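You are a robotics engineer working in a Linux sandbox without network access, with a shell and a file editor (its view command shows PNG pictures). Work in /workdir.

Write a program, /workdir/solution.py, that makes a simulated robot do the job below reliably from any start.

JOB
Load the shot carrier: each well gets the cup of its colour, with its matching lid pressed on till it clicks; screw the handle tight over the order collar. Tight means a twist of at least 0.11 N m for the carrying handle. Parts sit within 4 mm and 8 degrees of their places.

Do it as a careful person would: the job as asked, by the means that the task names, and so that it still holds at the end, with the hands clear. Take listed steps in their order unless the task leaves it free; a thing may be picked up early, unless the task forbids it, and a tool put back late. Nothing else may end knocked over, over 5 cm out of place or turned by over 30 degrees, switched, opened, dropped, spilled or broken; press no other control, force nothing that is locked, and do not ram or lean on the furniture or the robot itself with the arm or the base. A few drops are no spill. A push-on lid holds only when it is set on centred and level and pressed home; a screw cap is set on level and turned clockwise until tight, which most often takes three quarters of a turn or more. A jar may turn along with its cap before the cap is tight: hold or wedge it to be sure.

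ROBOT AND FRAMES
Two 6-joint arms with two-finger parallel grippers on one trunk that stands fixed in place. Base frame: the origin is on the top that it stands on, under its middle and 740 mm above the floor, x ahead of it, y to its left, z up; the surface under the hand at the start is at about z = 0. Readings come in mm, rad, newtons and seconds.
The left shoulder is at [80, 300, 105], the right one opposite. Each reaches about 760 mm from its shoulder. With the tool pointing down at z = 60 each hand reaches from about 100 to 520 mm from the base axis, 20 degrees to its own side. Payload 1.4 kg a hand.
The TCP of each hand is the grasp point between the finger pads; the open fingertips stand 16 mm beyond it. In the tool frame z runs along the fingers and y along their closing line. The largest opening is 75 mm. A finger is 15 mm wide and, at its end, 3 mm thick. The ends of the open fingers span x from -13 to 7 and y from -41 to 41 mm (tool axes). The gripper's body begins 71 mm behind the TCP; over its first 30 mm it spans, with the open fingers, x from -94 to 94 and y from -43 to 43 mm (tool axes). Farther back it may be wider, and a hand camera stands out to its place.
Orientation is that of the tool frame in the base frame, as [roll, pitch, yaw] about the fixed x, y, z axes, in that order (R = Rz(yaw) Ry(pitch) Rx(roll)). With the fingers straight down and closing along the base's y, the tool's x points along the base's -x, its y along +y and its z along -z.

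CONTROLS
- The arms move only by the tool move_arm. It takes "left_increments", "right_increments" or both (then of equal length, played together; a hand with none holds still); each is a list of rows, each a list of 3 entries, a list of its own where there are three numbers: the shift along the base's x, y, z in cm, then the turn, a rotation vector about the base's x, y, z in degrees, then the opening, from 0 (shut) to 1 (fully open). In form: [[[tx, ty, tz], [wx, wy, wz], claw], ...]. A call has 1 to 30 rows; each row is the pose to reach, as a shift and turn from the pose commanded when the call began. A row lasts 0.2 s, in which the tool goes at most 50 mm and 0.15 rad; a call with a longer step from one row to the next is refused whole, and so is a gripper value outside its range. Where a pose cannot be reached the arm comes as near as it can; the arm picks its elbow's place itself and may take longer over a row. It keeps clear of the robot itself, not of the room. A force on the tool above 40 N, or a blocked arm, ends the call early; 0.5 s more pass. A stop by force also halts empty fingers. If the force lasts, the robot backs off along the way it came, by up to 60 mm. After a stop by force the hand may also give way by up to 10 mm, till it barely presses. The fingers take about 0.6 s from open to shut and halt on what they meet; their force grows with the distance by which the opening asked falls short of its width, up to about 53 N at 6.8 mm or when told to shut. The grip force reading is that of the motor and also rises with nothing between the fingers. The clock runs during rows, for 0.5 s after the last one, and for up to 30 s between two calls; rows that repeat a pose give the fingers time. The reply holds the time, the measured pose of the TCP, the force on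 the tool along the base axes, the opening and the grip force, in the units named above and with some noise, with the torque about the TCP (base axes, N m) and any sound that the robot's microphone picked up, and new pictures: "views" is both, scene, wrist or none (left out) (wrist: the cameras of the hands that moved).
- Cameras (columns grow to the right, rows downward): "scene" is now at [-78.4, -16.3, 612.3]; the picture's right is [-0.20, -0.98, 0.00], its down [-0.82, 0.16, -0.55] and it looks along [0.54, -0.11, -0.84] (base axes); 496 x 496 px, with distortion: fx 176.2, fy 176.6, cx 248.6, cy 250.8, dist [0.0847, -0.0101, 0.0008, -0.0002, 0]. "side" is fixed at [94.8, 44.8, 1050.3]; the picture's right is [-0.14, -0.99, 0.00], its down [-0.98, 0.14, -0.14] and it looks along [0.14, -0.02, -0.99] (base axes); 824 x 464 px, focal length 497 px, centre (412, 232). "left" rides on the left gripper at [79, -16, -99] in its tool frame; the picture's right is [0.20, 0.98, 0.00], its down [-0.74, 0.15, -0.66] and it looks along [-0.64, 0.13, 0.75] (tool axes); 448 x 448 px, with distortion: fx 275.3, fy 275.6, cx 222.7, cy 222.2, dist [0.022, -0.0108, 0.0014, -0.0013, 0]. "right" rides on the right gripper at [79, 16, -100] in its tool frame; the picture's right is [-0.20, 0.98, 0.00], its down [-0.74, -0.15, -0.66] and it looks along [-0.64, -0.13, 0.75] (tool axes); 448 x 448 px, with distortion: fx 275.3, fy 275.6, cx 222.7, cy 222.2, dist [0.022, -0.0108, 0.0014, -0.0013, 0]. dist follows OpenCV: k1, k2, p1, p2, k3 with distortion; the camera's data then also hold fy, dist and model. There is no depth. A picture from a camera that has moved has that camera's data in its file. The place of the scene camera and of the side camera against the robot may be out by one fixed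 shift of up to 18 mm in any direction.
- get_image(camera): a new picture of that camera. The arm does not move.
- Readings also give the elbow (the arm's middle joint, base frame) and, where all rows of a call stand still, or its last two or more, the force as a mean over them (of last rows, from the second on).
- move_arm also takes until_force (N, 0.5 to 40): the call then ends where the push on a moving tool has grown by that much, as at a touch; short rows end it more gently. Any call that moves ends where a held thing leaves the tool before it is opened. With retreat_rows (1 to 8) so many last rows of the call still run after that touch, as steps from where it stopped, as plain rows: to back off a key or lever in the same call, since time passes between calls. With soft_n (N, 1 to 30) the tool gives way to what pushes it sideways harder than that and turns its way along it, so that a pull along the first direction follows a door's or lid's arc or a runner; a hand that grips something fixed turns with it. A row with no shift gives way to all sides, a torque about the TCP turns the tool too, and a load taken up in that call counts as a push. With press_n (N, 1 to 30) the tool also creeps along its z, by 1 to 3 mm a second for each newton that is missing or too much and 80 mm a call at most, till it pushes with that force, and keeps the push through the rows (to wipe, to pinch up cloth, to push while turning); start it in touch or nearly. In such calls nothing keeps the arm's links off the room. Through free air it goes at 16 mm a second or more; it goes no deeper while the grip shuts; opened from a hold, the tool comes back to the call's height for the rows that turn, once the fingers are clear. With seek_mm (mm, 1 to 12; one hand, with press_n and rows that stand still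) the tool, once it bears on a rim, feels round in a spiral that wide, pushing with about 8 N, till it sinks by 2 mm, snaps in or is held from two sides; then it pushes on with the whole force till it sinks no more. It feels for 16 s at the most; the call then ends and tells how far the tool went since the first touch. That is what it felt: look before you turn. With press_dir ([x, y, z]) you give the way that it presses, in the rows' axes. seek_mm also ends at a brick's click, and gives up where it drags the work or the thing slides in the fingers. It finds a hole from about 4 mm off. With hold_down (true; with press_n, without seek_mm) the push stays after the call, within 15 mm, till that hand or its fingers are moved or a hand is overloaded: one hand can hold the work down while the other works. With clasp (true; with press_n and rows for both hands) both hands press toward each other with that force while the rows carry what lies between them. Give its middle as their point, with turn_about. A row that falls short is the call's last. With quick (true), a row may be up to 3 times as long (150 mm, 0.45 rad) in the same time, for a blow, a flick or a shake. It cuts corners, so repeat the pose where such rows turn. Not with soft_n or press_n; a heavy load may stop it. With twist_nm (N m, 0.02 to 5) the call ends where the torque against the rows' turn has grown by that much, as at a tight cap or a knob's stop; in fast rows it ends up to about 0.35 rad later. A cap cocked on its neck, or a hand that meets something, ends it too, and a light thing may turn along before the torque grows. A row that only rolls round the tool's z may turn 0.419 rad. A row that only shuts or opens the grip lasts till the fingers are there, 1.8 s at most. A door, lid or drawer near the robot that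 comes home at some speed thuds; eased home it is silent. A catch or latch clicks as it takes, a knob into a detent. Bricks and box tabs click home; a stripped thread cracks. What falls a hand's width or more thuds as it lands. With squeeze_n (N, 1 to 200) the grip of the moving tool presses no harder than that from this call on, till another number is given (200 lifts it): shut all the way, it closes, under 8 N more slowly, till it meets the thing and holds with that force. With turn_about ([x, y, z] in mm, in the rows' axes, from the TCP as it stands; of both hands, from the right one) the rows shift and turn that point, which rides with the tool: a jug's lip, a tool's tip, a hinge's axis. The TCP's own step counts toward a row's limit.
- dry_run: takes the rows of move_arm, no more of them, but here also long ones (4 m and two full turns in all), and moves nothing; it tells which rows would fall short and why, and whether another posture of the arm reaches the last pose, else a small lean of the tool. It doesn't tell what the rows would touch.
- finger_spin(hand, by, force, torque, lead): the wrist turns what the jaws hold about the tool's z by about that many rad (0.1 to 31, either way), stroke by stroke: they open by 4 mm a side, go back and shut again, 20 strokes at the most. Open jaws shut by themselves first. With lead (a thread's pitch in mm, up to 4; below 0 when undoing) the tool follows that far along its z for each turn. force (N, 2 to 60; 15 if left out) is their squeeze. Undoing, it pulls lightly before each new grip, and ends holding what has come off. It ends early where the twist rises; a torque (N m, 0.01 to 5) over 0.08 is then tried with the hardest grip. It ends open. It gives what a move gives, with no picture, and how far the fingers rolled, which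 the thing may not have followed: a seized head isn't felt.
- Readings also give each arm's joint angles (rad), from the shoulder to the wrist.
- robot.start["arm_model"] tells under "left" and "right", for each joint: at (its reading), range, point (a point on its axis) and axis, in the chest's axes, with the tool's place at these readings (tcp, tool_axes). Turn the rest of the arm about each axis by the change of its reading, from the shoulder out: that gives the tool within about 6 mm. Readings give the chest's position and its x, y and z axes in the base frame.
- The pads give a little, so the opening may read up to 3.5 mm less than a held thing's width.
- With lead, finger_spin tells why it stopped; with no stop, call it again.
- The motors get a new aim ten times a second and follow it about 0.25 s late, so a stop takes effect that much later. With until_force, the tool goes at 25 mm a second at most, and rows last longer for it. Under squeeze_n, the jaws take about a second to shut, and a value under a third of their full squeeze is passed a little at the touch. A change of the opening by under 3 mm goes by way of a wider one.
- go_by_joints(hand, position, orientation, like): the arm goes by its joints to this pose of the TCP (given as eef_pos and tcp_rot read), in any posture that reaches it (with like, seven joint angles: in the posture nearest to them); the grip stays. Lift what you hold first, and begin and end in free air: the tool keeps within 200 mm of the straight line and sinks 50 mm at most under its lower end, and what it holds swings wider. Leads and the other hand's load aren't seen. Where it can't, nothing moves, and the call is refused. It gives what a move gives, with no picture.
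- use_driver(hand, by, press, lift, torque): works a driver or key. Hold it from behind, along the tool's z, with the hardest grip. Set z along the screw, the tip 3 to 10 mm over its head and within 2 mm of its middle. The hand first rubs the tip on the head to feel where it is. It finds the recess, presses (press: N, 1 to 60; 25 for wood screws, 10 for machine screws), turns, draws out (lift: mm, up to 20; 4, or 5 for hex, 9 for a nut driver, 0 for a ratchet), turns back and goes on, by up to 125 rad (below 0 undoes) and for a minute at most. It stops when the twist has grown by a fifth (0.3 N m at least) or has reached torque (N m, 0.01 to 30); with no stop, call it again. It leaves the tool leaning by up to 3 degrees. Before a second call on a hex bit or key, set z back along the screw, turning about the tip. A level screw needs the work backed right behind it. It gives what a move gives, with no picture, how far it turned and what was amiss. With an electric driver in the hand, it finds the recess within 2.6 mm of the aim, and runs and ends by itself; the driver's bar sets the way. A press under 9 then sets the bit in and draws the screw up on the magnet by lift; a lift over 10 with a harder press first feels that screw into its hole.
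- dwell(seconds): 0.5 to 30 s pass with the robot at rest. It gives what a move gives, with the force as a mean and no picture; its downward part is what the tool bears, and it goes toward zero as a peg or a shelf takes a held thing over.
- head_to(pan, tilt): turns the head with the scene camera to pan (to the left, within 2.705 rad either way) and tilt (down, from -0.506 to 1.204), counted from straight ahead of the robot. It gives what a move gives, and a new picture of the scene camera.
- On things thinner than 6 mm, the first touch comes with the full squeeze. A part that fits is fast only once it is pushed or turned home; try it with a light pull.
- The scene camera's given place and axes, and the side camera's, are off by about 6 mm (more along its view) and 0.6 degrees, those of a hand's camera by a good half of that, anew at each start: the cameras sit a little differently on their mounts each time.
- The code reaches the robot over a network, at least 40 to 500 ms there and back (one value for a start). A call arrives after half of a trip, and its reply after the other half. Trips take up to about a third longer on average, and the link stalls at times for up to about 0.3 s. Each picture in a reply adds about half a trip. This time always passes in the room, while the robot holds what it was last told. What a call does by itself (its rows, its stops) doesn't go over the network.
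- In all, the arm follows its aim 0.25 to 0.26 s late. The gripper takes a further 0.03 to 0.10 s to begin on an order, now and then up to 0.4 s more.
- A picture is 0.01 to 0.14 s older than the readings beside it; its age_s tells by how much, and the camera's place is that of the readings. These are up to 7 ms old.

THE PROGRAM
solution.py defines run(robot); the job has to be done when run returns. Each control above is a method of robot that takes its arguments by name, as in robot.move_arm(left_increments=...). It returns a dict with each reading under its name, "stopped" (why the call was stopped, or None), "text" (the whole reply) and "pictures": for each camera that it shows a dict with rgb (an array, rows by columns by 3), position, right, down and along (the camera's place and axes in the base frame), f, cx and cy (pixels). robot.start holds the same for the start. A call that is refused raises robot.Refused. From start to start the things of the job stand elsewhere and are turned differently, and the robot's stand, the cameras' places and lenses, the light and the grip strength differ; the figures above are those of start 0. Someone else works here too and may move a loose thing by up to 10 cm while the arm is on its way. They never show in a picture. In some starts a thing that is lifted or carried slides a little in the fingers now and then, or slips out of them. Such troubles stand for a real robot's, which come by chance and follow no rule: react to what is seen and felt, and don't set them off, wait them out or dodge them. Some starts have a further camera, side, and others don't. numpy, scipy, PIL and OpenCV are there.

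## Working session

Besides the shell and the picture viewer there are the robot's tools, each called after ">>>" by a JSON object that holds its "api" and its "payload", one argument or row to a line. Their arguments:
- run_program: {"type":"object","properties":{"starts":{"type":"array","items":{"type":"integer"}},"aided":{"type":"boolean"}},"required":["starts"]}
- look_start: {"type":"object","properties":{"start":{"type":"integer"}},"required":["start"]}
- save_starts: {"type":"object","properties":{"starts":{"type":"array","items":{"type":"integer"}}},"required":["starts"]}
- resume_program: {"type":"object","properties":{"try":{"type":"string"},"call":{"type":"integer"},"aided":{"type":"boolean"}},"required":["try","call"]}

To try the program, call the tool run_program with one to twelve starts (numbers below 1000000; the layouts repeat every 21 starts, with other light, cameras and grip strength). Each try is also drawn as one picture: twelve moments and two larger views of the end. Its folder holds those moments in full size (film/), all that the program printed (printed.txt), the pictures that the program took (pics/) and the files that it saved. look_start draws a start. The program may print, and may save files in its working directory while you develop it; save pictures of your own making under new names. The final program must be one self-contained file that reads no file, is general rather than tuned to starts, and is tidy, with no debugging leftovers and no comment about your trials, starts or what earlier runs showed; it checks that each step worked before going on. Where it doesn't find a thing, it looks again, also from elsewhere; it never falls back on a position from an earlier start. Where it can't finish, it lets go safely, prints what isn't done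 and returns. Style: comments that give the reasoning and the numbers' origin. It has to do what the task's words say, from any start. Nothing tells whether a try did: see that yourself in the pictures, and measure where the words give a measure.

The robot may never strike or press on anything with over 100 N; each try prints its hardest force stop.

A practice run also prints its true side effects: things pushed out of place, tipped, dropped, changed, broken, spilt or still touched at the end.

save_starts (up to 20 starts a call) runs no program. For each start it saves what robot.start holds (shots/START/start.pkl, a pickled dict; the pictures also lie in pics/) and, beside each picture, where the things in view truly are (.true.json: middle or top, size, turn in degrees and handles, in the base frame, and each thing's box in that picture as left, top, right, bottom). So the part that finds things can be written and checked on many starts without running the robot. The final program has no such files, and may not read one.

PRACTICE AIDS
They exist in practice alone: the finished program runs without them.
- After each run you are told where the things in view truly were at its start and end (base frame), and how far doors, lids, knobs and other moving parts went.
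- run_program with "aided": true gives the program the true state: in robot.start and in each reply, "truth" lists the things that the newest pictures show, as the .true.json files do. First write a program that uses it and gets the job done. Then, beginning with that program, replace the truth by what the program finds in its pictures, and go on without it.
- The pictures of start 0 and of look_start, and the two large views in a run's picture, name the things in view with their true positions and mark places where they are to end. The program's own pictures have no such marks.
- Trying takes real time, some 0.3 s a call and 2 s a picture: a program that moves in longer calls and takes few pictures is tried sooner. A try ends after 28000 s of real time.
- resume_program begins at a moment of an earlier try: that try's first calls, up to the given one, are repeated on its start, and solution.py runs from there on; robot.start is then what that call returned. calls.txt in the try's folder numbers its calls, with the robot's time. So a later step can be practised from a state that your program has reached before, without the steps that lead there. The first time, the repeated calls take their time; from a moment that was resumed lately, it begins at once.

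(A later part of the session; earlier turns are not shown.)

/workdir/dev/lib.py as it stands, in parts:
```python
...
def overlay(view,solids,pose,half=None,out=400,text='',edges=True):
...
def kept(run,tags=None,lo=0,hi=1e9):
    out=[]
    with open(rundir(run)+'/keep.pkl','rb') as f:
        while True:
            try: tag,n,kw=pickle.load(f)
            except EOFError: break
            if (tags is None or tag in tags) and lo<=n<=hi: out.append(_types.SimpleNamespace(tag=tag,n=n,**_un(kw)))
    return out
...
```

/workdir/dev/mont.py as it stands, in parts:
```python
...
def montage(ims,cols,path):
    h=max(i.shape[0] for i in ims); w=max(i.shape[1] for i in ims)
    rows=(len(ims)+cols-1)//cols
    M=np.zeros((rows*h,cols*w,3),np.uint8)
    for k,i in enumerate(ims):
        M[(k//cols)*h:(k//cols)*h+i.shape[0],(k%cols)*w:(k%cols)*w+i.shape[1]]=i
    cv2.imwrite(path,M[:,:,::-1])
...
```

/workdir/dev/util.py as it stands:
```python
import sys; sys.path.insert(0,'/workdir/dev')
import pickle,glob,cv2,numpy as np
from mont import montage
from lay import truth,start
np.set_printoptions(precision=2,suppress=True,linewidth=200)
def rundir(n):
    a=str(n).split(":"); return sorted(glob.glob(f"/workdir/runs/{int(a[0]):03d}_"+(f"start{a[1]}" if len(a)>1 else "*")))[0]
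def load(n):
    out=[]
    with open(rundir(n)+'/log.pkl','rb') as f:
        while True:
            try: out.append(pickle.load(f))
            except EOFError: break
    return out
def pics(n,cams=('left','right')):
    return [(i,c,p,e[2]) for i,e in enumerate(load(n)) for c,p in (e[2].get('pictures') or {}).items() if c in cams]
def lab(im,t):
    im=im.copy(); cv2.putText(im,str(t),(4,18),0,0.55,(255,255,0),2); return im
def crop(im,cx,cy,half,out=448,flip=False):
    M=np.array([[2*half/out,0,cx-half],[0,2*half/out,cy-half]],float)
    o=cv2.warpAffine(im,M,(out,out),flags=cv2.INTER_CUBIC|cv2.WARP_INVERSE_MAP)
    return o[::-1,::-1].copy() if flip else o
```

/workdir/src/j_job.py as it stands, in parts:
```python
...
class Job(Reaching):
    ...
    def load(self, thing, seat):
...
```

>>> {"api": "run_program", "payload": {
  "starts": [127,43,64,85,148,169,121,56,128,129,130,131],
  "aided": true
}}

```text
start 127: the program ran to its end; ended at 1487 s after 550 calls; force stops 0; side effects: none; picture: runs/029_start127/film.png
truly, at the start (base frame, mm): shot carrier middle [415.0, -53.0, 25.0], turned -169.0 degrees; green shot cup middle [600.0, 57.0, 26.0], turned -107.0 degrees; yellow shot cup middle [767.0, 37.0, 26.0], turned -104.0 degrees; red shot cup middle [511.0, -194.0, 26.0], turned -122.0 degrees; order collar middle [309.0, -210.0, 10.0], turned 114.0 degrees; green shot lid middle [255.0, 5.0, 6.0], turned -146.0 degrees; yellow shot lid middle [276.0, 154.0, 6.0], turned -166.0 degrees; red shot lid middle [76.0, -123.0, 6.0], turned -44.0 degrees; carrying handle middle [87.0, -160.0, 52.0], turned 127.0 degrees; leaflet middle [444.0, -357.0, 133.0], turned -180.0 degrees; blue shot lid middle [170.0, -100.0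, 6.0], turned 180.0 degrees; blue shot cup middle [730.0, -120.0, 26.0], turned 180.0 degrees
truly, at the end (base frame, mm): shot carrier middle [414.0, -52.0, 25.0], turned -171.0 degrees; green shot cup middle [367.0, -35.0, 42.0], turned -138.0 degrees; yellow shot cup middle [421.0, -102.0, 42.0], turned -96.0 degrees; red shot cup middle [452.0, -20.0, 42.0], turned -101.0 degrees; order collar middle [414.0, -52.0, 26.0], turned 168.0 degrees; green shot lid middle [367.0, -35.0, 66.0], turned -165.0 degrees; yellow shot lid middle [421.0, -102.0, 66.0], turned 157.0 degrees; red shot lid middle [452.0, -20.0, 66.0], turned -61.0 degrees; carrying handle middle [414.0, -52.0, 88.0], turned 108.0 degrees; blue shot lid middle [170.0, -100.0, 6.0], turned 180.0 degrees; leaflet middle [444.0, -357.0, 133.0], turned -180.0 degrees
The carrier is loaded and its handle is tight.

start 43: the program ran to its end; ended at 1252 s after 507 calls; force stops 0; side effects: none; picture: runs/029_start43/film.png
truly, at the start (base frame, mm): shot carrier middle [415.0, -53.0, 25.0], turned -169.0 degrees; green shot cup middle [600.0, 57.0, 26.0], turned -107.0 degrees; yellow shot cup middle [767.0, 37.0, 26.0], turned -104.0 degrees; red shot cup middle [511.0, -194.0, 26.0], turned -122.0 degrees; order collar middle [309.0, -210.0, 10.0], turned 114.0 degrees; green shot lid middle [255.0, 5.0, 6.0], turned -146.0 degrees; yellow shot lid middle [276.0, 154.0, 6.0], turned -166.0 degrees; red shot lid middle [76.0, -123.0, 6.0], turned -44.0 degrees; carrying handle middle [87.0, -160.0, 52.0], turned 127.0 degrees; leaflet middle [444.0, -357.0, 133.0], turned -180.0 degrees; blue shot lid middle [170.0, -100.0, 6.0], turned 180.0 degrees; blue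 shot cup middle [730.0, -120.0, 26.0], turned 180.0 degrees
truly, at the end (base frame, mm): shot carrier middle [411.0, -49.0, 25.0], turned -175.0 degrees; green shot cup middle [364.0, -29.0, 42.0], turned -133.0 degrees; yellow shot cup middle [414.0, -99.0, 42.0], turned -109.0 degrees; red shot cup middle [450.0, -21.0, 42.0], turned -103.0 degrees; order collar middle [410.0, -49.0, 26.0], turned 163.0 degrees; green shot lid middle [364.0, -29.0, 66.0], turned -167.0 degrees; yellow shot lid middle [414.0, -99.0, 66.0], turned 152.0 degrees; red shot lid middle [450.0, -21.0, 66.0], turned -74.0 degrees; carrying handle middle [411.0, -49.0, 88.0], turned 150.0 degrees; leaflet middle [444.0, -357.0, 133.0], turned -180.0 degrees; blue shot lid middle [170.0, -100.0, 6.0], turned 180.0 degrees
The carrier is loaded and its handle is tight.

start 64: the program ran to its end; ended at 1292 s after 534 calls; force stops 0; side effects: none; picture: runs/029_start64/film.png
truly, at the start (base frame, mm): shot carrier middle [415.0, -53.0, 25.0], turned -169.0 degrees; green shot cup middle [600.0, 57.0, 26.0], turned -107.0 degrees; yellow shot cup middle [767.0, 37.0, 26.0], turned -104.0 degrees; red shot cup middle [511.0, -194.0, 26.0], turned -122.0 degrees; order collar middle [309.0, -210.0, 10.0], turned 114.0 degrees; green shot lid middle [255.0, 5.0, 6.0], turned -146.0 degrees; yellow shot lid middle [276.0, 154.0, 6.0], turned -166.0 degrees; red shot lid middle [76.0, -123.0, 6.0], turned -44.0 degrees; carrying handle middle [87.0, -160.0, 52.0], turned 127.0 degrees; leaflet middle [444.0, -357.0, 133.0], turned -180.0 degrees; blue shot lid middle [170.0, -100.0, 6.0], turned 180.0 degrees; blue shot cup middle [730.0, -120.0, 26.0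], turned 180.0 degrees
truly, at the end (base frame, mm): shot carrier middle [413.0, -54.0, 25.0], turned -174.0 degrees; green shot cup middle [368.0, -34.0, 42.0], turned -133.0 degrees; yellow shot cup middle [418.0, -104.0, 42.0], turned -97.0 degrees; red shot cup middle [452.0, -24.0, 42.0], turned -103.0 degrees; order collar middle [413.0, -53.0, 26.0], turned 165.0 degrees; green shot lid middle [368.0, -34.0, 66.0], turned -142.0 degrees; yellow shot lid middle [418.0, -104.0, 66.0], turned 154.0 degrees; red shot lid middle [452.0, -24.0, 66.0], turned -71.0 degrees; carrying handle middle [413.0, -54.0, 88.0], turned 135.0 degrees; blue shot lid middle [170.0, -100.0, 6.0], turned 180.0 degrees; leaflet middle [444.0, -357.0, 133.0], turned -180.0 degrees
The carrier is loaded and its handle is tight.

start 85: the program ran to its end; ended at 680 s after 245 calls; force stops 0; side effects: none; picture: runs/029_start85/film.png
truly, at the start (base frame, mm): shot carrier middle [415.0, -53.0, 25.0], turned -169.0 degrees; green shot cup middle [600.0, 57.0, 26.0], turned -107.0 degrees; yellow shot cup middle [767.0, 37.0, 26.0], turned -104.0 degrees; red shot cup middle [511.0, -194.0, 26.0], turned -122.0 degrees; order collar middle [309.0, -210.0, 10.0], turned 114.0 degrees; green shot lid middle [255.0, 5.0, 6.0], turned -146.0 degrees; yellow shot lid middle [276.0, 154.0, 6.0], turned -166.0 degrees; red shot lid middle [76.0, -123.0, 6.0], turned -44.0 degrees; carrying handle middle [87.0, -160.0, 52.0], turned 127.0 degrees; leaflet middle [444.0, -357.0, 133.0], turned -180.0 degrees; blue shot lid middle [170.0, -100.0, 6.0], turned 180.0 degrees; blue shot cup middle [730.0, -120.0, 26.0], turned 180.0 degrees
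truly, at the end (base frame, mm): shot carrier middle [415.0, -53.0, 25.0], turned -169.0 degrees; green shot cup middle [367.0, -36.0, 42.0], turned -129.0 degrees; yellow shot cup middle [709.0, 0.0, 22.0], turned -146.0 degrees; red shot cup middle [451.0, -20.0, 42.0], turned -99.0 degrees; order collar middle [415.0, -52.0, 26.0], turned 169.0 degrees; green shot lid middle [255.0, 5.0, 6.0], turned -146.0 degrees; yellow shot lid middle [276.0, 154.0, 6.0], turned -166.0 degrees; red shot lid middle [76.0, -123.0, 6.0], turned -44.0 degrees; carrying handle middle [87.0, -160.0, 52.0], turned 127.0 degrees; blue shot lid middle [170.0, -100.0, 6.0], turned 180.0 degrees; leaflet middle [444.0, -357.0, 133.0], turned -180.0 degrees
Stopped: the yellow cup is not where it was.  Not loaded: yellow cup, red lid, yellow lid, green lid, handle.

start 148: the program ran to its end; ended at 1307 s after 535 calls; force stops 0; side effects: none; picture: runs/029_start148/film.png
truly, at the start (base frame, mm): shot carrier middle [415.0, -53.0, 25.0], turned -169.0 degrees; green shot cup middle [600.0, 57.0, 26.0], turned -107.0 degrees; yellow shot cup middle [767.0, 37.0, 26.0], turned -104.0 degrees; red shot cup middle [511.0, -194.0, 26.0], turned -122.0 degrees; order collar middle [309.0, -210.0, 10.0], turned 114.0 degrees; green shot lid middle [255.0, 5.0, 6.0], turned -146.0 degrees; yellow shot lid middle [276.0, 154.0, 6.0], turned -166.0 degrees; red shot lid middle [76.0, -123.0, 6.0], turned -44.0 degrees; carrying handle middle [87.0, -160.0, 52.0], turned 127.0 degrees; leaflet middle [444.0, -357.0, 133.0], turned -180.0 degrees; blue shot lid middle [170.0, -100.0, 6.0], turned 180.0 degrees; blue shot cup middle [730.0, -120.0, 26.0],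 turned 180.0 degrees
truly, at the end (base frame, mm): shot carrier middle [414.0, -52.0, 25.0], turned -171.0 degrees; green shot cup middle [366.0, -35.0, 42.0], turned -130.0 degrees; yellow shot cup middle [421.0, -102.0, 42.0], turned -100.0 degrees; red shot cup middle [452.0, -21.0, 42.0], turned -102.0 degrees; order collar middle [413.0, -51.0, 26.0], turned 167.0 degrees; green shot lid middle [366.0, -35.0, 66.0], turned -175.0 degrees; yellow shot lid middle [421.0, -102.0, 66.0], turned 157.0 degrees; red shot lid middle [452.0, -21.0, 66.0], turned -68.0 degrees; carrying handle middle [414.0, -52.0, 88.0], turned 132.0 degrees; leaflet middle [444.0, -357.0, 133.0], turned -180.0 degrees; blue shot lid middle [170.0, -100.0, 6.0], turned 180.0 degrees
The carrier is loaded and its handle is tight.

start 169: the program ran to its end; ended at 1296 s after 528 calls; force stops 0; side effects: none; picture: runs/029_start169/film.png
truly, at the start (base frame, mm): shot carrier middle [415.0, -53.0, 25.0], turned -169.0 degrees; green shot cup middle [600.0, 57.0, 26.0], turned -107.0 degrees; yellow shot cup middle [767.0, 37.0, 26.0], turned -104.0 degrees; red shot cup middle [511.0, -194.0, 26.0], turned -122.0 degrees; order collar middle [309.0, -210.0, 10.0], turned 114.0 degrees; green shot lid middle [255.0, 5.0, 6.0], turned -146.0 degrees; yellow shot lid middle [276.0, 154.0, 6.0], turned -166.0 degrees; red shot lid middle [76.0, -123.0, 6.0], turned -44.0 degrees; carrying handle middle [87.0, -160.0, 52.0], turned 127.0 degrees; leaflet middle [444.0, -357.0, 133.0], turned -180.0 degrees; blue shot lid middle [170.0, -100.0, 6.0], turned 180.0 degrees; blue shot cup middle [730.0, -120.0, 26.0], turned 180.0 degrees
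truly, at the end (base frame, mm): shot carrier middle [414.0, -51.0, 25.0], turned -171.0 degrees; green shot cup middle [367.0, -34.0, 42.0], turned -115.0 degrees; yellow shot cup middle [420.0, -101.0, 42.0], turned -102.0 degrees; red shot cup middle [451.0, -20.0, 42.0], turned -101.0 degrees; order collar middle [414.0, -51.0, 26.0], turned 166.0 degrees; green shot lid middle [367.0, -34.0, 66.0], turned -139.0 degrees; yellow shot lid middle [420.0, -101.0, 66.0], turned 156.0 degrees; red shot lid middle [451.0, -20.0, 66.0], turned -70.0 degrees; carrying handle middle [414.0, -51.0, 88.0], turned 62.0 degrees; blue shot lid middle [170.0, -100.0, 6.0], turned 180.0 degrees; leaflet middle [444.0, -357.0, 133.0], turned -180.0 degrees
The carrier is loaded and its handle is tight.

start 121: the program ran to its end; ended at 956 s after 408 calls; force stops 0; side effects: none; picture: runs/029_start121/film.png
truly, at the start (base frame, mm): shot carrier middle [426.0, -60.0, 25.0], turned 95.0 degrees; green shot cup middle [258.0, 76.0, 26.0], turned -148.0 degrees; yellow shot cup middle [302.0, 283.0, 26.0], turned -102.0 degrees; red shot cup middle [431.0, 84.0, 26.0], turned -125.0 degrees; order collar middle [427.0, -215.0, 10.0], turned -6.0 degrees; green shot lid middle [280.0, -47.0, 6.0], turned 77.0 degrees; yellow shot lid middle [338.0, -230.0, 6.0], turned 126.0 degrees; red shot lid middle [307.0, -343.0, 6.0], turned -42.0 degrees; carrying handle middle [201.0, -62.0, 52.0], turned 160.0 degrees; blue shot cup middle [420.0, 230.0, 26.0], turned -90.0 degrees; blue shot lid middle [400.0, -330.0, 6.0], turned -90.0 degrees; leaflet middle [641.0, -23.0, 133.0], turned -91.0 degrees
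truly, at the end (base frame, mm): shot carrier middle [426.0, -60.0, 25.0], turned 95.0 degrees; green shot cup middle [447.0, -15.0, 42.0], turned -155.0 degrees; yellow shot cup middle [376.0, -65.0, 42.0], turned -147.0 degrees; red shot cup middle [454.0, -101.0, 42.0], turned -154.0 degrees; order collar middle [427.0, -59.0, 26.0], turned 34.0 degrees; green shot lid middle [447.0, -15.0, 66.0], turned 135.0 degrees; yellow shot lid middle [376.0, -65.0, 66.0], turned 148.0 degrees; red shot lid middle [454.0, -101.0, 66.0], turned -5.0 degrees; carrying handle middle [426.0, -60.0, 88.0], turned 163.0 degrees; blue shot lid middle [400.0, -330.0, 6.0], turned -90.0 degrees; blue shot cup middle [420.0, 230.0, 26.0], turned -90.0 degrees
The carrier is loaded and its handle is tight.

start 56: the program ran to its end; ended at 900 s after 411 calls; force stops 0; side effects: none; picture: runs/029_start56/film.png
truly, at the start (base frame, mm): shot carrier middle [455.0, -6.0, 25.0], turned 5.0 degrees; green shot cup middle [217.0, -61.0, 26.0], turned -24.0 degrees; yellow shot cup middle [200.0, 232.0, 26.0], turned 21.0 degrees; red shot cup middle [202.0, 65.0, 26.0], turned 62.0 degrees; order collar middle [307.0, -26.0, 10.0], turned -6.0 degrees; green shot lid middle [310.0, 168.0, 6.0], turned -31.0 degrees; yellow shot lid middle [304.0, -160.0, 6.0], turned 93.0 degrees; red shot lid middle [241.0, -283.0, 6.0], turned -160.0 degrees; carrying handle middle [398.0, -175.0, 52.0], turned -138.0 degrees; blue shot cup middle [420.0, 280.0, 26.0], turned -90.0 degrees; blue shot lid middle [400.0, -280.0, 6.0], turned -90.0 degrees; leaflet middle [659.0, 10.0, 133.0], turned -90.0 degrees
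truly, at the end (base frame, mm): shot carrier middle [455.0, -6.0, 25.0], turned 4.0 degrees; green shot cup middle [499.0, -29.0, 42.0], turned -52.0 degrees; yellow shot cup middle [451.0, 43.0, 42.0], turned -19.0 degrees; red shot cup middle [412.0, -34.0, 42.0], turned 25.0 degrees; order collar middle [455.0, -6.0, 26.0], turned -9.0 degrees; green shot lid middle [499.0, -29.0, 66.0], turned -63.0 degrees; yellow shot lid middle [451.0, 43.0, 66.0], turned 114.0 degrees; red shot lid middle [412.0, -34.0, 66.0], turned -97.0 degrees; carrying handle middle [455.0, -6.0, 88.0], turned -96.0 degrees; blue shot lid middle [400.0, -280.0, 6.0], turned -90.0 degrees; blue shot cup middle [420.0, 280.0, 26.0], turned -90.0 degrees
The carrier is loaded and its handle is tight.

start 128: the program ran to its end; ended at 969 s after 433 calls; force stops 0; side effects: none; picture: runs/029_start128/film.png
truly, at the start (base frame, mm): shot carrier middle [402.0, -62.0, 25.0], turned -76.0 degrees; green shot cup middle [183.0, -126.0, 26.0], turned 92.0 degrees; yellow shot cup middle [398.0, 135.0, 26.0], turned 12.0 degrees; red shot cup middle [336.0, 215.0, 26.0], turned -108.0 degrees; order collar middle [413.0, -248.0, 10.0], turned -150.0 degrees; green shot lid middle [274.0, 133.0, 6.0], turned -95.0 degrees; yellow shot lid middle [226.0, -233.0, 6.0], turned -86.0 degrees; red shot lid middle [254.0, -338.0, 6.0], turned 111.0 degrees; carrying handle middle [143.0, -219.0, 52.0], turned -147.0 degrees; blue shot cup middle [420.0, 230.0, 26.0], turned -90.0 degrees; blue shot lid middle [400.0, -330.0, 6.0], turned -90.0 degrees; leaflet middle [630.0, 2.0, 133.0], turned -89.0 degrees
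truly, at the end (base frame, mm): shot carrier middle [402.0, -61.0, 25.0], turned -76.0 degrees; green shot cup middle [387.0, -110.0, 42.0], turned 87.0 degrees; yellow shot cup middle [450.0, -49.0, 42.0], turned -2.0 degrees; red shot cup middle [367.0, -26.0, 42.0], turned -140.0 degrees; order collar middle [402.0, -61.0, 26.0], turned -103.0 degrees; green shot lid middle [387.0, -110.0, 66.0], turned -129.0 degrees; yellow shot lid middle [450.0, -49.0, 66.0], turned -14.0 degrees; red shot lid middle [367.0, -26.0, 66.0], turned 175.0 degrees; carrying handle middle [402.0, -61.0, 88.0], turned -130.0 degrees; blue shot lid middle [400.0, -330.0, 6.0], turned -90.0 degrees; blue shot cup middle [420.0, 230.0, 26.0], turned -90.0 degrees
The carrier is loaded and its handle is tight.

start 129: the program ran to its end; ended at 1004 s after 402 calls; force stops 0; side effects: none; picture: runs/029_start129/film.png
truly, at the start (base frame, mm): shot carrier middle [286.0, -36.0, 25.0], turned -88.0 degrees; green shot cup middle [149.0, -158.0, 26.0], turned 46.0 degrees; yellow shot cup middle [348.0, 106.0, 26.0], turned -14.0 degrees; red shot cup middle [184.0, 196.0, 26.0], turned -65.0 degrees; order collar middle [480.0, -283.0, 10.0], turned 122.0 degrees; green shot lid middle [423.0, -110.0, 6.0], turned 126.0 degrees; yellow shot lid middle [203.0, 106.0, 6.0], turned -135.0 degrees; red shot lid middle [300.0, -191.0, 6.0], turned -25.0 degrees; carrying handle middle [129.0, 9.0, 52.0], turned 97.0 degrees; blue shot cup middle [370.0, 280.0, 26.0], turned -90.0 degrees; blue shot lid middle [350.0, -280.0, 6.0], turned -90.0 degrees; leaflet middle [598.0, 15.0, 133.0], turned -93.0 degrees
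truly, at the end (base frame, mm): shot carrier middle [280.0, -34.0, 25.0], turned -94.0 degrees; green shot cup middle [252.0, -75.0, 42.0], turned 60.0 degrees; yellow shot cup middle [329.0, -37.0, 42.0], turned -35.0 degrees; red shot cup middle [257.0, 11.0, 42.0], turned -115.0 degrees; order collar middle [280.0, -33.0, 26.0], turned 153.0 degrees; green shot lid middle [252.0, -75.0, 66.0], turned 90.0 degrees; yellow shot lid middle [329.0, -37.0, 66.0], turned -137.0 degrees; red shot lid middle [257.0, 11.0, 66.0], turned 2.0 degrees; carrying handle middle [280.0, -34.0, 88.0], turned 103.0 degrees; blue shot lid middle [350.0, -280.0, 6.0], turned -90.0 degrees; blue shot cup middle [370.0, 280.0, 26.0], turned -90.0 degrees
The carrier is loaded and its handle is tight.

start 130: the program ran to its end; ended at 1123 s after 461 calls; force stops 0; side effects: none; picture: runs/029_start130/film.png
truly, at the start (base frame, mm): shot carrier middle [439.0, -59.0, 25.0], turned -6.0 degrees; green shot cup middle [417.0, 92.0, 26.0], turned 56.0 degrees; yellow shot cup middle [245.0, 185.0, 26.0], turned -129.0 degrees; red shot cup middle [254.0, 46.0, 26.0], turned 100.0 degrees; order collar middle [480.0, -342.0, 10.0], turned 73.0 degrees; green shot lid middle [599.0, -378.0, 6.0], turned -5.0 degrees; yellow shot lid middle [342.0, -219.0, 6.0], turned 64.0 degrees; red shot lid middle [256.0, -97.0, 6.0], turned -156.0 degrees; carrying handle middle [314.0, -20.0, 52.0], turned 172.0 degrees; blue shot lid middle [400.0, -380.0, 6.0], turned -90.0 degrees; blue shot cup middle [420.0, 180.0, 26.0], turned -90.0 degrees; leaflet middle [658.0, -87.0, 133.0], turned -88.0 degrees
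truly, at the end (base frame, mm): shot carrier middle [438.0, -59.0, 25.0], turned -6.0 degrees; green shot cup middle [478.0, -89.0, 42.0], turned 56.0 degrees; yellow shot cup middle [444.0, -10.0, 42.0], turned -152.0 degrees; red shot cup middle [393.0, -79.0, 42.0], turned 44.0 degrees; order collar middle [439.0, -59.0, 26.0], turned 151.0 degrees; green shot lid middle [478.0, -89.0, 66.0], turned 0.0 degrees; yellow shot lid middle [444.0, -10.0, 66.0], turned 85.0 degrees; red shot lid middle [393.0, -79.0, 66.0], turned -175.0 degrees; carrying handle middle [438.0, -59.0, 88.0], turned -162.0 degrees; blue shot lid middle [400.0, -380.0, 6.0], turned -90.0 degrees; blue shot cup middle [420.0, 180.0, 26.0], turned -90.0 degrees
The carrier is loaded and its handle is tight.

start 131: the program ran to its end; ended at 902 s after 417 calls; force stops 0; side effects: none; picture: runs/029_start131/film.png
truly, at the start (base frame, mm): shot carrier middle [409.0, -107.0, 25.0], turned -175.0 degrees; green shot cup middle [203.0, 260.0, 26.0], turned -137.0 degrees; yellow shot cup middle [372.0, 101.0, 26.0], turned -25.0 degrees; red shot cup middle [279.0, 159.0, 26.0], turned -108.0 degrees; order collar middle [313.0, -285.0, 10.0], turned 11.0 degrees; green shot lid middle [492.0, 99.0, 6.0], turned -19.0 degrees; yellow shot lid middle [268.0, -162.0, 6.0], turned 174.0 degrees; red shot lid middle [475.0, -363.0, 6.0], turned 89.0 degrees; carrying handle middle [299.0, -428.0, 52.0], turned -15.0 degrees; blue shot cup middle [420.0, 230.0, 26.0], turned -90.0 degrees; blue shot lid middle [400.0, -330.0, 6.0], turned -90.0 degrees; leaflet middle [660.0, -72.0, 133.0], turned -92.0 degrees
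truly, at the end (base frame, mm): shot carrier middle [409.0, -106.0, 25.0], turned -175.0 degrees; green shot cup middle [364.0, -84.0, 42.0], turned 144.0 degrees; yellow shot cup middle [413.0, -155.0, 42.0], turned -54.0 degrees; red shot cup middle [450.0, -78.0, 42.0], turned -142.0 degrees; order collar middle [409.0, -105.0, 26.0], turned 6.0 degrees; green shot lid middle [364.0, -84.0, 66.0], turned -45.0 degrees; yellow shot lid middle [413.0, -155.0, 66.0], turned 162.0 degrees; red shot lid middle [450.0, -78.0, 66.0], turned 127.0 degrees; carrying handle middle [409.0, -106.0, 88.0], turned 79.0 degrees; blue shot lid middle [400.0, -330.0, 6.0], turned -90.0 degrees; blue shot cup middle [420.0, 230.0, 26.0], turned -90.0 degrees
The carrier is loaded and its handle is tight.
```

```bash
cd /workdir/dev; ./o 29:85 "XXX" | awk -F'[][ ]' '$2>=150 && $2<=215' | cut -c1-170 | head -70; for s in 127 43 64 148 169; do ./o 29:$s settle | grep "==\|pinch\|locate yellow cup\|beside\|slid aside\|FAILED" | head -17 | cut -c1-120; done
```

```text
[150 425s] settle left [-1. -0.1 0.5] [2. -1. -1. 4. 2. 0.]
[151 426s] grip green cup 47.20 0.84 182 [-0.1 0.1 0.2] [-0. -0. 0.] T[-2 2 1] t0
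[151 426s] carrier 0.86 267 [-0.1 0.2 -0.2] [0.5 0.1 0. ]
[151 426s] line up [0.6 0.1 -21.5]
[152 430s] lowered to 7.00 [0. -0.2 8.5] [-1.1, 0.2, -0.5] T[-3 2 9] t0
[153 433s] lowered to -3 [2. -0.2 -0.8] [0.2, 0.2, -0.6] T[-1 1 0] t1
[155 438s] let go green cup T[-2 2 1] t0
[156 440s] carrier 0.82 526 [-0.2 -0.4 -0.2] [0.4 0.1 0.1]
[156 440s] seated? green cup 0.79 155 0.10 T[-1 1 0] t0
[156 440s] pinch 31.00 66.00 [0.35 1.26 0.52 0.25 1.57 -0. ]
[156 440s] pinch 37.00 66.00 [0.46 1.26 0.5 0.16 1.59 -0. ]
[158 446s] locate yellow cup 0.80 79 [4.1 0.1 -0.3] [782.5 36.4 -0.3] T[-4 -3 0] t0
[158 446s] pinch 35.00 66.00 [0.35 1.26 0.53 0.24 1.57 -0. ]
[160 452s] settle left [1.1 -1.4 1.6] [2. -2. 3. -11. 2. 4.]
[161 453s] locate yellow cup 0.72 129 [3. -0.9 2.2] [785.4 35.5 1.8] T[-7 -3 -2] t0
[161 453s] pinch 39.00 66.00 [0.35 1.25 0.54 0.24 1.57 -0. ]
[166 475s] settle left [-0.1 0.6 1.5] [0. -8. 10. -3. 5. -3.]
[167 476s] locate yellow cup 0.58 112 [-5.8 2.2 1.2] [779.6 37.7 3.1] T[-1 -5 -3] t0
[168 480s] settle left [0.5 -0.4 0.9] [0. 8. -20. 11. -1. -3.]
[168 480s] beside [-0.5 0.3 -0.9] [1.6, 0.7, 0.6] [748.87 -36.16 3.08]
[171 496s] slid aside 21 T[6 4 -3] t0
[172 498s] pinch 31.00 66.00 [0.46 1.26 0.53 0.24 1.57 0. ]
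[172 498s] pinch -5.00 62.00 [0.39 1.21 0.54 0.24 1.59 -0.01]
[176 516s] locate yellow cup 0.76 88 [13. 11.6 -2.8] [761.9 -24.6 -2.8] T[-7 -8 3] t0
[176 516s] pinch -3.00 66.00 [0.4 1.25 0.54 0.14 1.59 -0. ]
[178 524s] settle right [0.5 1.3 3. ] [2. -3. 1. -8. 3. -1.]
[179 525s] locate yellow cup 0.76 163 [2.2 -1.8 2.6] [764. -26.4 -0.3] T[-9 -6 0] t0
[179 525s] pinch -3.00 66.00 [0.39 1.27 0.49 0.17 1.59 -0. ]
[180 529s] settle right [-0.1 -0.3 -1.5] [0. 1. 1. 0. 2. -2.]
[181 530s] locate yellow cup 0.67 145 [-3.3 -0.6 2.7] [760.7 -26.9 2.4] T[-6 -5 -2] t0
[181 530s] pinch -5.00 66.00 [0.39 1.25 0.51 0.16 1.59 -0. ]
[182 534s] settle right [0.9 0.6 4.7] [0. -1. -8. -1. 1. 2.]
[183 535s] pinch miss [-1. -0.8 -4.8] [-5.2, -2.5, -1]
[184 539s] gripped 48.30 15.30
[186 543s] ! move_arm {stopped: stopped in row 10 (right hand): the held thing left the tool; the commanded pose is now the measured one, stopped in row 10 (right hand): 
[186 543s] FAILED the right arm did not get there: stopped in row 10 (right hand): the held thing left the tool; the commanded pose is now the measured one
[194 562s] seek yellow cup 0 3 [701. -20. 0.] 0.56 T[20 15 -16] t83
[194 562s] pinch -5.00 62.00 [0.46 1.22 0.54 0.34 1.57 -0. ]
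[194 562s] pinch -5.00 53.00 [0.44 1.14 0.57 0.45 1.59 -0.01]
[196 567s] locate yellow cup 0.47 58 [6.5 6.2 -2.6] [707.8 -13.5 -2.6] T[13 9 -13] t83
[196 567s] pinch -5.00 55.00 [0.44 1.15 0.58 0.39 1.59 -0.01]
[198 573s] settle right [0.1 -0.1 -3.2] [0. 6. -1. 1. 2. 0.]
[199 574s] locate yellow cup 0.23 52 [10.3 9.4 -1.6] [718.2 -4.1 -4.3] T[3 -1 -12] t83
[199 574s] FAILED the yellow cup is not where it was
[206 589s] seek yellow cup 0 3 [703. -19. 0.] 0.58 T[19 15 -16] t83
[206 589s] pinch -5.00 62.00 [0.46 1.24 0.52 0.35 1.57 -0. ]
[206 589s] pinch -5.00 53.00 [0.44 1.15 0.53 0.46 1.59 -0.01]
[208 594s] locate yellow cup 0.38 46 [7.9 7. -2.8] [710.6 -12.2 -2.8] T[11 8 -13] t83
[208 594s] FAILED the yellow cup is not where it was
[214 607s] seek yellow cup 0 3 [702. -19. 0.] 0.57 T[20 15 -16] t83
[214 607s] pinch -5.00 62.00 [0.46 1.23 0.54 0.34 1.57 -0. ]
[214 607s] pinch -5.00 53.00 [0.44 1.14 0.55 0.45 1.59 -0.01]
== /workdir/runs/029_start127/out.txt
[177 526s] pinch 27.00 66.00 [0.35 1.26 0.52 0.24 1.57 0.01]
[177 526s] pinch 35.00 66.00 [0.46 1.25 0.52 0.16 1.59 0. ]
[180 538s] locate yellow cup 0.76 75 [9.6 -4.2 -3. ] [797.1 29.9 -3. ] T[-6 -2 3] t0
[180 538s] pinch 37.00 66.00 [0.36 1.27 0.52 0.24 1.57 0.01]
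[183 546s] locate yellow cup 0.66 110 [4.9 2. 2.8] [802. 31.9 -0.2] T[-11 -4 0] t0
[183 546s] pinch 41.00 66.00 [0.35 1.27 0.51 0.25 1.57 0.01]
[189 570s] locate yellow cup 0.60 129 [-8.8 2.1 0.4] [793.3 34. 0.2] T[-2 -6 0] t0
[190 574s] beside [0.7 1. -1.8] [-3.3, 0.3, 0.8] [763.29 -40.17 0.17]
[193 590s] slid aside 21 T[5 6 0] t0
[194 592s] pinch 33.00 66.00 [0.46 1.26 0.53 0.24 1.57 0.01]
[194 592s] pinch -5.00 63.00 [0.39 1.2 0.58 0.2 1.59 0. ]
[198 609s] locate yellow cup 0.76 83 [12.9 12.5 -2.3] [776.2 -27.7 -2.3] T[-8 -6 2] t0
[198 609s] pinch -1.00 66.00 [0.4 1.25 0.53 0.14 1.59 0. ]
[201 616s] locate yellow cup 0.73 148 [1.6 -0.7 3.2] [777.8 -28.4 0.9] T[-10 -6 -1] t0
[201 616s] pinch 1.00 66.00 [0.39 1.24 0.54 0.15 1.59 0. ]
[203 622s] locate yellow cup 0.58 131 [2.8 2.5 -1. ] [780.6 -25.9 -0.1] T[-12 -8 0] t0
== /workdir/runs/029_start43/out.txt
[159 438s] pinch 29.00 66.00 [0.35 1.26 0.53 0.24 1.57 -0.01]
[159 438s] pinch 37.00 66.00 [0.46 1.24 0.54 0.15 1.59 -0. ]
[161 444s] locate yellow cup 0.74 73 [6.4 -0.8 -1.1] [776.8 59.6 -1.1] T[-4 -3 1] t0
[161 444s] pinch 35.00 66.00 [0.35 1.26 0.52 0.24 1.57 -0.01]
[164 451s] locate yellow cup 0.66 119 [-4.3 -0.4 3.2] [772.6 59.2 2.1] T[1 -3 -2] t0
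[164 451s] pinch 31.00 66.00 [0.35 1.27 0.51 0.26 1.57 -0.01]
[170 473s] locate yellow cup 0.68 134 [-1. -0.3 0.5] [771.5 58.9 2.6] T[2 -2 -3] t0
[171 477s] beside [-0.8 -0.2 0.2] [2.1, -0.1, -0.1] [741.25 -10.75 2.59]
[174 492s] slid aside 20 T[9 4 -3] t0
[175 494s] pinch 27.00 66.00 [0.45 1.28 0.49 0.26 1.57 -0. ]
[175 494s] pinch -5.00 62.00 [0.39 1.2 0.56 0.23 1.59 -0. ]
[179 510s] locate yellow cup 0.82 99 [12.9 10.8 -1.9] [754.2 0.1 -1.9] T[-4 -7 2] t0
[179 510s] pinch -5.00 66.00 [0.4 1.26 0.51 0.16 1.59 -0. ]
[182 516s] locate yellow cup 0.78 154 [3.1 -1.9 2.5] [757.3 -1.8 0.6] T[-7 -5 -1] t0
[182 516s] pinch -1.00 66.00 [0.4 1.24 0.54 0.14 1.59 -0. ]
[184 522s] locate yellow cup 0.77 168 [-4.2 -1. 1.1] [753.1 -2.8 1.7] T[-3 -4 -2] t0
== /workdir/runs/029_start64/out.txt
[175 467s] pinch 29.00 66.00 [0.35 1.28 0.5 0.26 1.57 0. ]
[175 467s] pinch 39.00 66.00 [0.46 1.24 0.54 0.14 1.59 -0. ]
[177 473s] locate yellow cup 0.73 72 [5.2 -1. -1.6] [792.7 29.6 -1.6] T[-3 -6 2] t0
[177 473s] pinch 35.00 66.00 [0.35 1.26 0.53 0.24 1.57 0. ]
[180 480s] locate yellow cup 0.67 115 [2.1 -1.9 2.6] [794.8 27.7 0.9] T[-6 -4 -1] t0
[180 480s] pinch 37.00 66.00 [0.35 1.27 0.5 0.26 1.57 0. ]
[186 502s] locate yellow cup 0.66 139 [-5.1 2.4 0.5] [789.7 30.2 1.5] T[0 -7 -1] t0
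[187 506s] beside [-0. -1.5 -2.4] [16.5, -3.4, -4.5] [758.15 -43.32 1.46]
[190 520s] slid aside 21 T[5 -1 -1] t0
[191 522s] pinch 33.00 66.00 [0.46 1.25 0.54 0.23 1.57 0. ]
[191 522s] pinch -5.00 62.00 [0.39 1.23 0.5 0.26 1.59 -0. ]
[195 539s] locate yellow cup 0.81 95 [12.5 8.7 -3.1] [770.6 -34.7 -3.1] T[-7 -9 3] t0
[195 539s] pinch -5.00 66.00 [0.39 1.27 0.49 0.16 1.59 -0. ]
[198 546s] locate yellow cup 0.78 169 [1.6 -0.6 2.6] [772.3 -35.3 -0.5] T[-9 -9 0] t0
[198 546s] pinch -3.00 66.00 [0.39 1.26 0.5 0.16 1.59 -0. ]
[200 551s] locate yellow cup 0.78 167 [-2.8 -1.7 2.9] [769.4 -36.9 2.5] T[-6 -7 -2] t0
== /workdir/runs/029_start148/out.txt
[165 443s] pinch 29.00 66.00 [0.35 1.26 0.53 0.24 1.57 -0. ]
[165 443s] pinch 37.00 66.00 [0.46 1.25 0.52 0.15 1.59 -0.01]
[167 449s] locate yellow cup 0.79 78 [4.3 -1.2 -0.6] [770.4 47.4 -0.6] T[-1 -3 1] t0
[167 449s] pinch 33.00 66.00 [0.35 1.26 0.52 0.24 1.57 -0. ]
[170 456s] locate yellow cup 0.73 134 [-1.9 0.9 3.4] [768.5 48.3 2.9] T[1 -4 -3] t0
[170 456s] pinch 31.00 66.00 [0.35 1.26 0.51 0.26 1.57 -0. ]
[176 478s] locate yellow cup 0.56 114 [0.7 -0.8 -0.7] [769.2 47.5 2.2] T[0 -3 -2] t0
[177 482s] beside [-0.6 -0.8 -1.3] [-1, 0.3, -1.2] [737.23 -25.81 2.19]
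[180 497s] slid aside 21 T[9 5 -2] t0
[181 499s] pinch 31.00 66.00 [0.46 1.26 0.53 0.24 1.57 0. ]
[181 499s] pinch -5.00 62.00 [0.39 1.21 0.55 0.24 1.59 -0.01]
[185 515s] locate yellow cup 0.81 88 [15. 14.1 -2.6] [752.2 -11.7 -2.6] T[-6 -9 3] t0
[185 515s] pinch -1.00 66.00 [0.4 1.25 0.53 0.14 1.59 -0.01]
[188 522s] locate yellow cup 0.73 159 [1.3 -2.4 2.1] [753.5 -14.2 -0.5] T[-8 -6 1] t0
[188 522s] pinch -1.00 66.00 [0.39 1.26 0.51 0.16 1.59 -0.01]
[190 527s] locate yellow cup 0.66 141 [-2.2 0.7 3.2] [751.3 -13.4 2.6] T[-5 -7 -3] t0
== /workdir/runs/029_start169/out.txt
[132 362s] FAILED the green cup is not where it was
[162 434s] pinch 31.00 66.00 [0.35 1.26 0.53 0.24 1.57 0. ]
[162 434s] pinch 39.00 66.00 [0.46 1.26 0.49 0.17 1.59 0. ]
[164 440s] locate yellow cup 0.76 75 [1.9 -1.4 -0.9] [787.7 34.9 -0.9] T[-2 -8 1] t0
[164 440s] pinch 33.00 66.00 [0.35 1.26 0.52 0.24 1.57 0. ]
[167 447s] locate yellow cup 0.82 171 [-3.2 1.7 4.1] [784.5 36.6 3.2] T[2 -9 -3] t0
[167 447s] pinch 29.00 66.00 [0.35 1.27 0.49 0.27 1.57 0. ]
[173 469s] locate yellow cup 0.62 100 [-0.6 -0.8 -0.8] [783.9 35.8 2.4] T[2 -8 -2] t0
[174 473s] beside [-1.2 -0.7 0.5] [-9.8, 2.1, 2.1] [749.1 -36.12 2.38]
[177 487s] slid aside 21 T[10 -1 -2] t0
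[178 489s] pinch 25.00 66.00 [0.46 1.27 0.52 0.25 1.57 0. ]
[178 489s] pinch -5.00 61.00 [0.39 1.21 0.53 0.27 1.59 0. ]
[182 505s] locate yellow cup 0.82 80 [11.7 7.4 -2. ] [760.8 -28.7 -2. ] T[-2 -8 2] t0
[182 505s] pinch -5.00 65.00 [0.4 1.23 0.56 0.16 1.59 0. ]
[185 512s] locate yellow cup 0.86 185 [-1.8 -1.7 3.9] [759. -30.4 2. ] T[0 -7 -2] t0
[185 512s] pinch -5.00 64.00 [0.39 1.24 0.51 0.21 1.59 0. ]
```

```bash
cd /workdir/dev; cat > t60.py <<'EOF'
from lib import *
ims=[]
for run in ('29:85','29:127','29:43','29:64','29:148','29:169'):
    L=load(run); k=kept(run,['pinch'])[0]; print(run)
    for n in range(k.n,k.n+6):
        r=L[n][2]; T=[(x['centre'],x['tilt']) for x in r.get('truth') or [] if x['name']=='yellow shot cup']
        print('  ',n,len(L[n][1].get('right_increments',[])),r['right_eef_pos'],r['right_grip_width'],r['right_force'],T)
    ims.append(overlay(k.view,k.solids,k.pose,half=150,out=300,text=f'{run} {k.n}',edges=False))
montage(ims,6,'../out/m.png')
EOF
python3 t60.py; ./s 29 60 150
```

```text
29:85
   183 1 [738.5, -21.3, 81.1] 74.5 [-5.2, -2.5, -1.0] [([742.0, -28.0, 26.0], 0)]
   184 3 [736.6, -21.8, 73.1] 48.3 [-9.4, -4.4, 0.0] [([741.0, -29.0, 27.0], 1)]
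   185 3 [734.3, -22.9, 78.4] 48.3 [8.1, 4.9, -0.2] [([738.0, -31.0, 28.0], 1)]
   186 22 [692.9, -40.7, 74.6] 28.1 [-4.7, -2.5, -1.2] [([709.0, 0.0, 22.0], 83)]
   187 9 [692.1, -42.5, 178.7] 0.0 [-4.3, -2.1, -3.4] [([709.0, 0.0, 22.0], 83)]
   188 3 [692.0, -42.1, 171.3] 75.0 [1.0, 0.5, 1.0] [([709.0, 0.0, 22.0], 83)]
29:127
   205 1 [738.2, -19.6, 73.1] 74.9 [6.0, 2.4, 0.5] [([744.0, -25.0, 26.0], 0)]
   206 3 [738.6, -19.3, 73.8] 48.6 [9.3, 3.5, 0.1] [([745.0, -26.0, 26.0], 0)]
   207 4 [735.1, -23.0, 74.8] 48.6 [12.0, 5.2, -0.6] [([742.0, -28.0, 26.0], 1)]
   208 22 [614.7, -72.4, 74.5] 48.6 [6.9, 3.0, -1.3] [([626.0, -75.0, 30.0], 1)]
   209 14 [614.8, -72.0, 70.4] 48.6 [-0.1, -0.5, -0.4] [([626.0, -75.0, 26.0], 1)]
   210 3 [614.8, -71.4, 70.3] 56.4 [-1.9, -0.7, 0.0] [([626.0, -74.0, 26.0], 0)]
29:43
   186 1 [736.1, -19.4, 75.2] 74.5 [-0.6, -0.4, -0.7] [([743.0, -26.0, 26.0], 0)]
   187 3 [736.7, -20.7, 73.0] 48.2 [5.1, 1.4, 0.0] [([744.0, -26.0, 26.0], 0)]
   188 5 [732.1, -21.6, 75.2] 48.2 [17.0, 6.5, -0.2] [([740.0, -29.0, 27.0], 1)]
   189 22 [612.9, -74.4, 72.9] 48.2 [6.2, 3.6, -2.5] [([623.0, -77.0, 28.0], 0)]
   190 14 [613.6, -73.1, 70.0] 48.2 [-2.7, -1.0, 0.0] [([625.0, -77.0, 26.0], 1)]
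   191 3 [613.5, -72.9, 69.9] 56.2 [-1.4, -1.0, 0.3] [([625.0, -77.0, 26.0], 0)]
29:64
   202 1 [740.7, -24.2, 74.9] 75.0 [2.6, 1.2, 0.8] [([743.0, -31.0, 26.0], 0)]
   203 3 [740.0, -23.8, 74.3] 48.8 [-14.9, -6.5, 0.9] [([743.0, -31.0, 26.0], 0)]
   204 4 [733.7, -26.0, 71.7] 48.8 [11.6, 4.5, 0.4] [([741.0, -31.0, 31.0], 0)]
   205 22 [612.8, -76.0, 68.2] 48.8 [10.8, 4.6, -3.7] [([622.0, -78.0, 26.0], 0)]
   206 14 [613.7, -75.1, 66.9] 48.8 [-1.9, -0.3, -1.4] [([624.0, -78.0, 26.0], 1)]
   207 3 [613.9, -75.4, 66.9] 55.6 [-0.6, -1.0, 0.1] [([624.0, -78.0, 26.0], 0)]
29:148
   192 1 [737.4, -22.6, 71.8] 74.4 [4.6, 1.2, 0.5] [([744.0, -28.0, 26.0], 0)]
   193 3 [738.2, -23.0, 72.7] 48.5 [-0.9, -0.6, 0.2] [([744.0, -29.0, 26.0], 0)]
   194 4 [733.1, -25.3, 72.6] 48.5 [-4.6, -1.5, -0.2] [([740.0, -30.0, 26.0], 0)]
   195 22 [611.7, -75.5, 71.6] 48.5 [3.0, 1.3, -1.4] [([621.0, -78.0, 27.0], 0)]
   196 14 [613.6, -74.8, 69.2] 48.5 [-2.1, -0.2, -0.2] [([623.0, -78.0, 26.0], 0)]
   197 3 [614.5, -74.4, 70.4] 56.2 [-0.6, 0.0, 0.0] [([623.0, -78.0, 26.0], 0)]
29:169
   189 1 [733.6, -22.0, 68.6] 75.1 [4.3, 1.9, -0.2] [([741.0, -28.0, 26.0], 0)]
   190 3 [735.0, -21.6, 80.0] 48.1 [-6.7, -3.5, -0.4] [([742.0, -28.0, 26.0], 0)]
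   191 8 [733.2, -23.9, 86.2] 48.1 [-11.1, -4.7, -1.9] [([740.0, -29.0, 32.0], 0)]
   192 22 [611.2, -73.4, 80.4] 48.1 [4.4, 1.9, -0.5] [([622.0, -77.0, 28.0], 0)]
   193 14 [614.1, -73.5, 77.2] 48.1 [0.7, 1.0, 0.9] [([625.0, -77.0, 26.0], 1)]
   194 3 [614.4, -73.4, 77.7] 56.0 [0.5, 0.7, 0.1] [([625.0, -77.0, 26.0], 0)]
== 029_start121/out.txt
[404 946s] DONE
== 029_start127/out.txt
[53 120s] found handle [100. -171. 0.] 0.70 T[11 3 0] t0
[60 146s] seek green cup 0 3 [622. 52. 0.] 0.79 T[3 -3 0] t0
[67 169s] seek handle 0 3 [102. -189. 0.] 0.72 T[9 22 0] t0
[75 195s] seek red cup 0 3 [533. -203. 0.] 0.86 T[2 0 0] t0
[83 216s] seek yellow cup 0 3 [788. 34. 0.] 0.71 T[4 -6 0] t0
[130 376s] relay green cup [390. 60. 0.] left 40.00
[193 590s] slid aside 21 T[5 6 0] t0
[213 650s] relay yellow cup [570. -150. 0.] right 40.00
[253 763s] relay red lid [150. 30. 0.] right 0.00
[343 1019s] relay handle [210. -30. 0.] right 0.00
[546 1477s] DONE
== 029_start128/out.txt
[61 132s] seek red cup 0 3 [346. 201. 0.] 0.98 T[2 1 0] t0
[226 554s] relay handle [240. -120. 0.] right 0.00
[429 958s] DONE
== 029_start129/out.txt
[61 150s] seek red cup 0 3 [189. 189. 0.] 0.81 T[1 0 0] t0
[160 438s] carrier search 0.58 0.34
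[176 482s] carrier search 0.60 0.60
[398 992s] DONE
== 029_start130/out.txt
[61 140s] seek green lid 0 3 [604. -392. 0.] 1.05 T[-5 -2 0] t0
[156 387s] FAILED the red lid is not where it was
[163 406s] seek red lid 0 3 [265. -20. 0.] 1.08 T[0 4 0] t0
[163 406s] relay handle [360. 60. 0.] left 15.00
[229 611s] relay green lid [510. -390. 0.] right 35.00
[258 695s] slid 0.63 0.84
[457 1113s] DONE
== 029_start131/out.txt
[61 129s] seek green cup 0 3 [204. 270. 0.] 0.82 T[0 -5 0] t0
[413 892s] DONE
== 029_start148/out.txt
[50 104s] found yellow cup [758. 43. 0.] 0.54 T[10 -1 0] t0
[56 124s] seek handle 0 3 [85. -159. 0.] 0.72 T[1 10 0] t0
[63 144s] seek green cup 0 3 [597. 67. 0.] 0.83 T[4 -3 0] t0
[70 162s] seek red cup 0 3 [509. -186. 0.] 0.81 T[1 0 0] t0
[77 181s] seek yellow cup 0 3 [766. 49. 0.] 0.70 T[2 -6 0] t0
[121 324s] relay green cup [390. 150. 0.] left 40.00
[180 497s] slid aside 21 T[9 5 -2] t0
[200 552s] relay yellow cup [510. -150. 0.] right 40.00
[239 655s] relay handle [210. -180. 0.] right 0.00
[313 866s] FAILED the green lid is not where it was
[320 882s] seek green lid 0 3 [203. 38. 0.] 1.09 T[1 4 0] t0
[531 1298s] DONE
== 029_start169/out.txt
[57 126s] seek green cup 0 3 [617. 56. 0.] 0.85 T[1 -4 0] t0
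[64 146s] seek red cup 0 3 [525. -198. 0.] 0.89 T[0 0 0] t0
[71 166s] seek handle 0 3 [93. -172. 0.] 0.74 T[9 15 0] t0
[78 181s] seek yellow cup 0 3 [786. 36. 0.] 0.73 T[-1 -7 0] t0
[115 306s] slid 0.59 0.75
[128 339s] relay green cup [510. 120. 0.] left 40.00
[132 362s] FAILED the green cup is not where it was
[139 378s] seek green cup 0 3 [546. 40. 0.] 0.88 T[1 -1 0] t0
[177 487s] slid aside 21 T[10 -1 -2] t0
[197 543s] relay yellow cup [390. -180. 0.] right 40.00
[238 650s] relay handle [210. -210. 0.] right 0.00
[524 1287s] DONE
```

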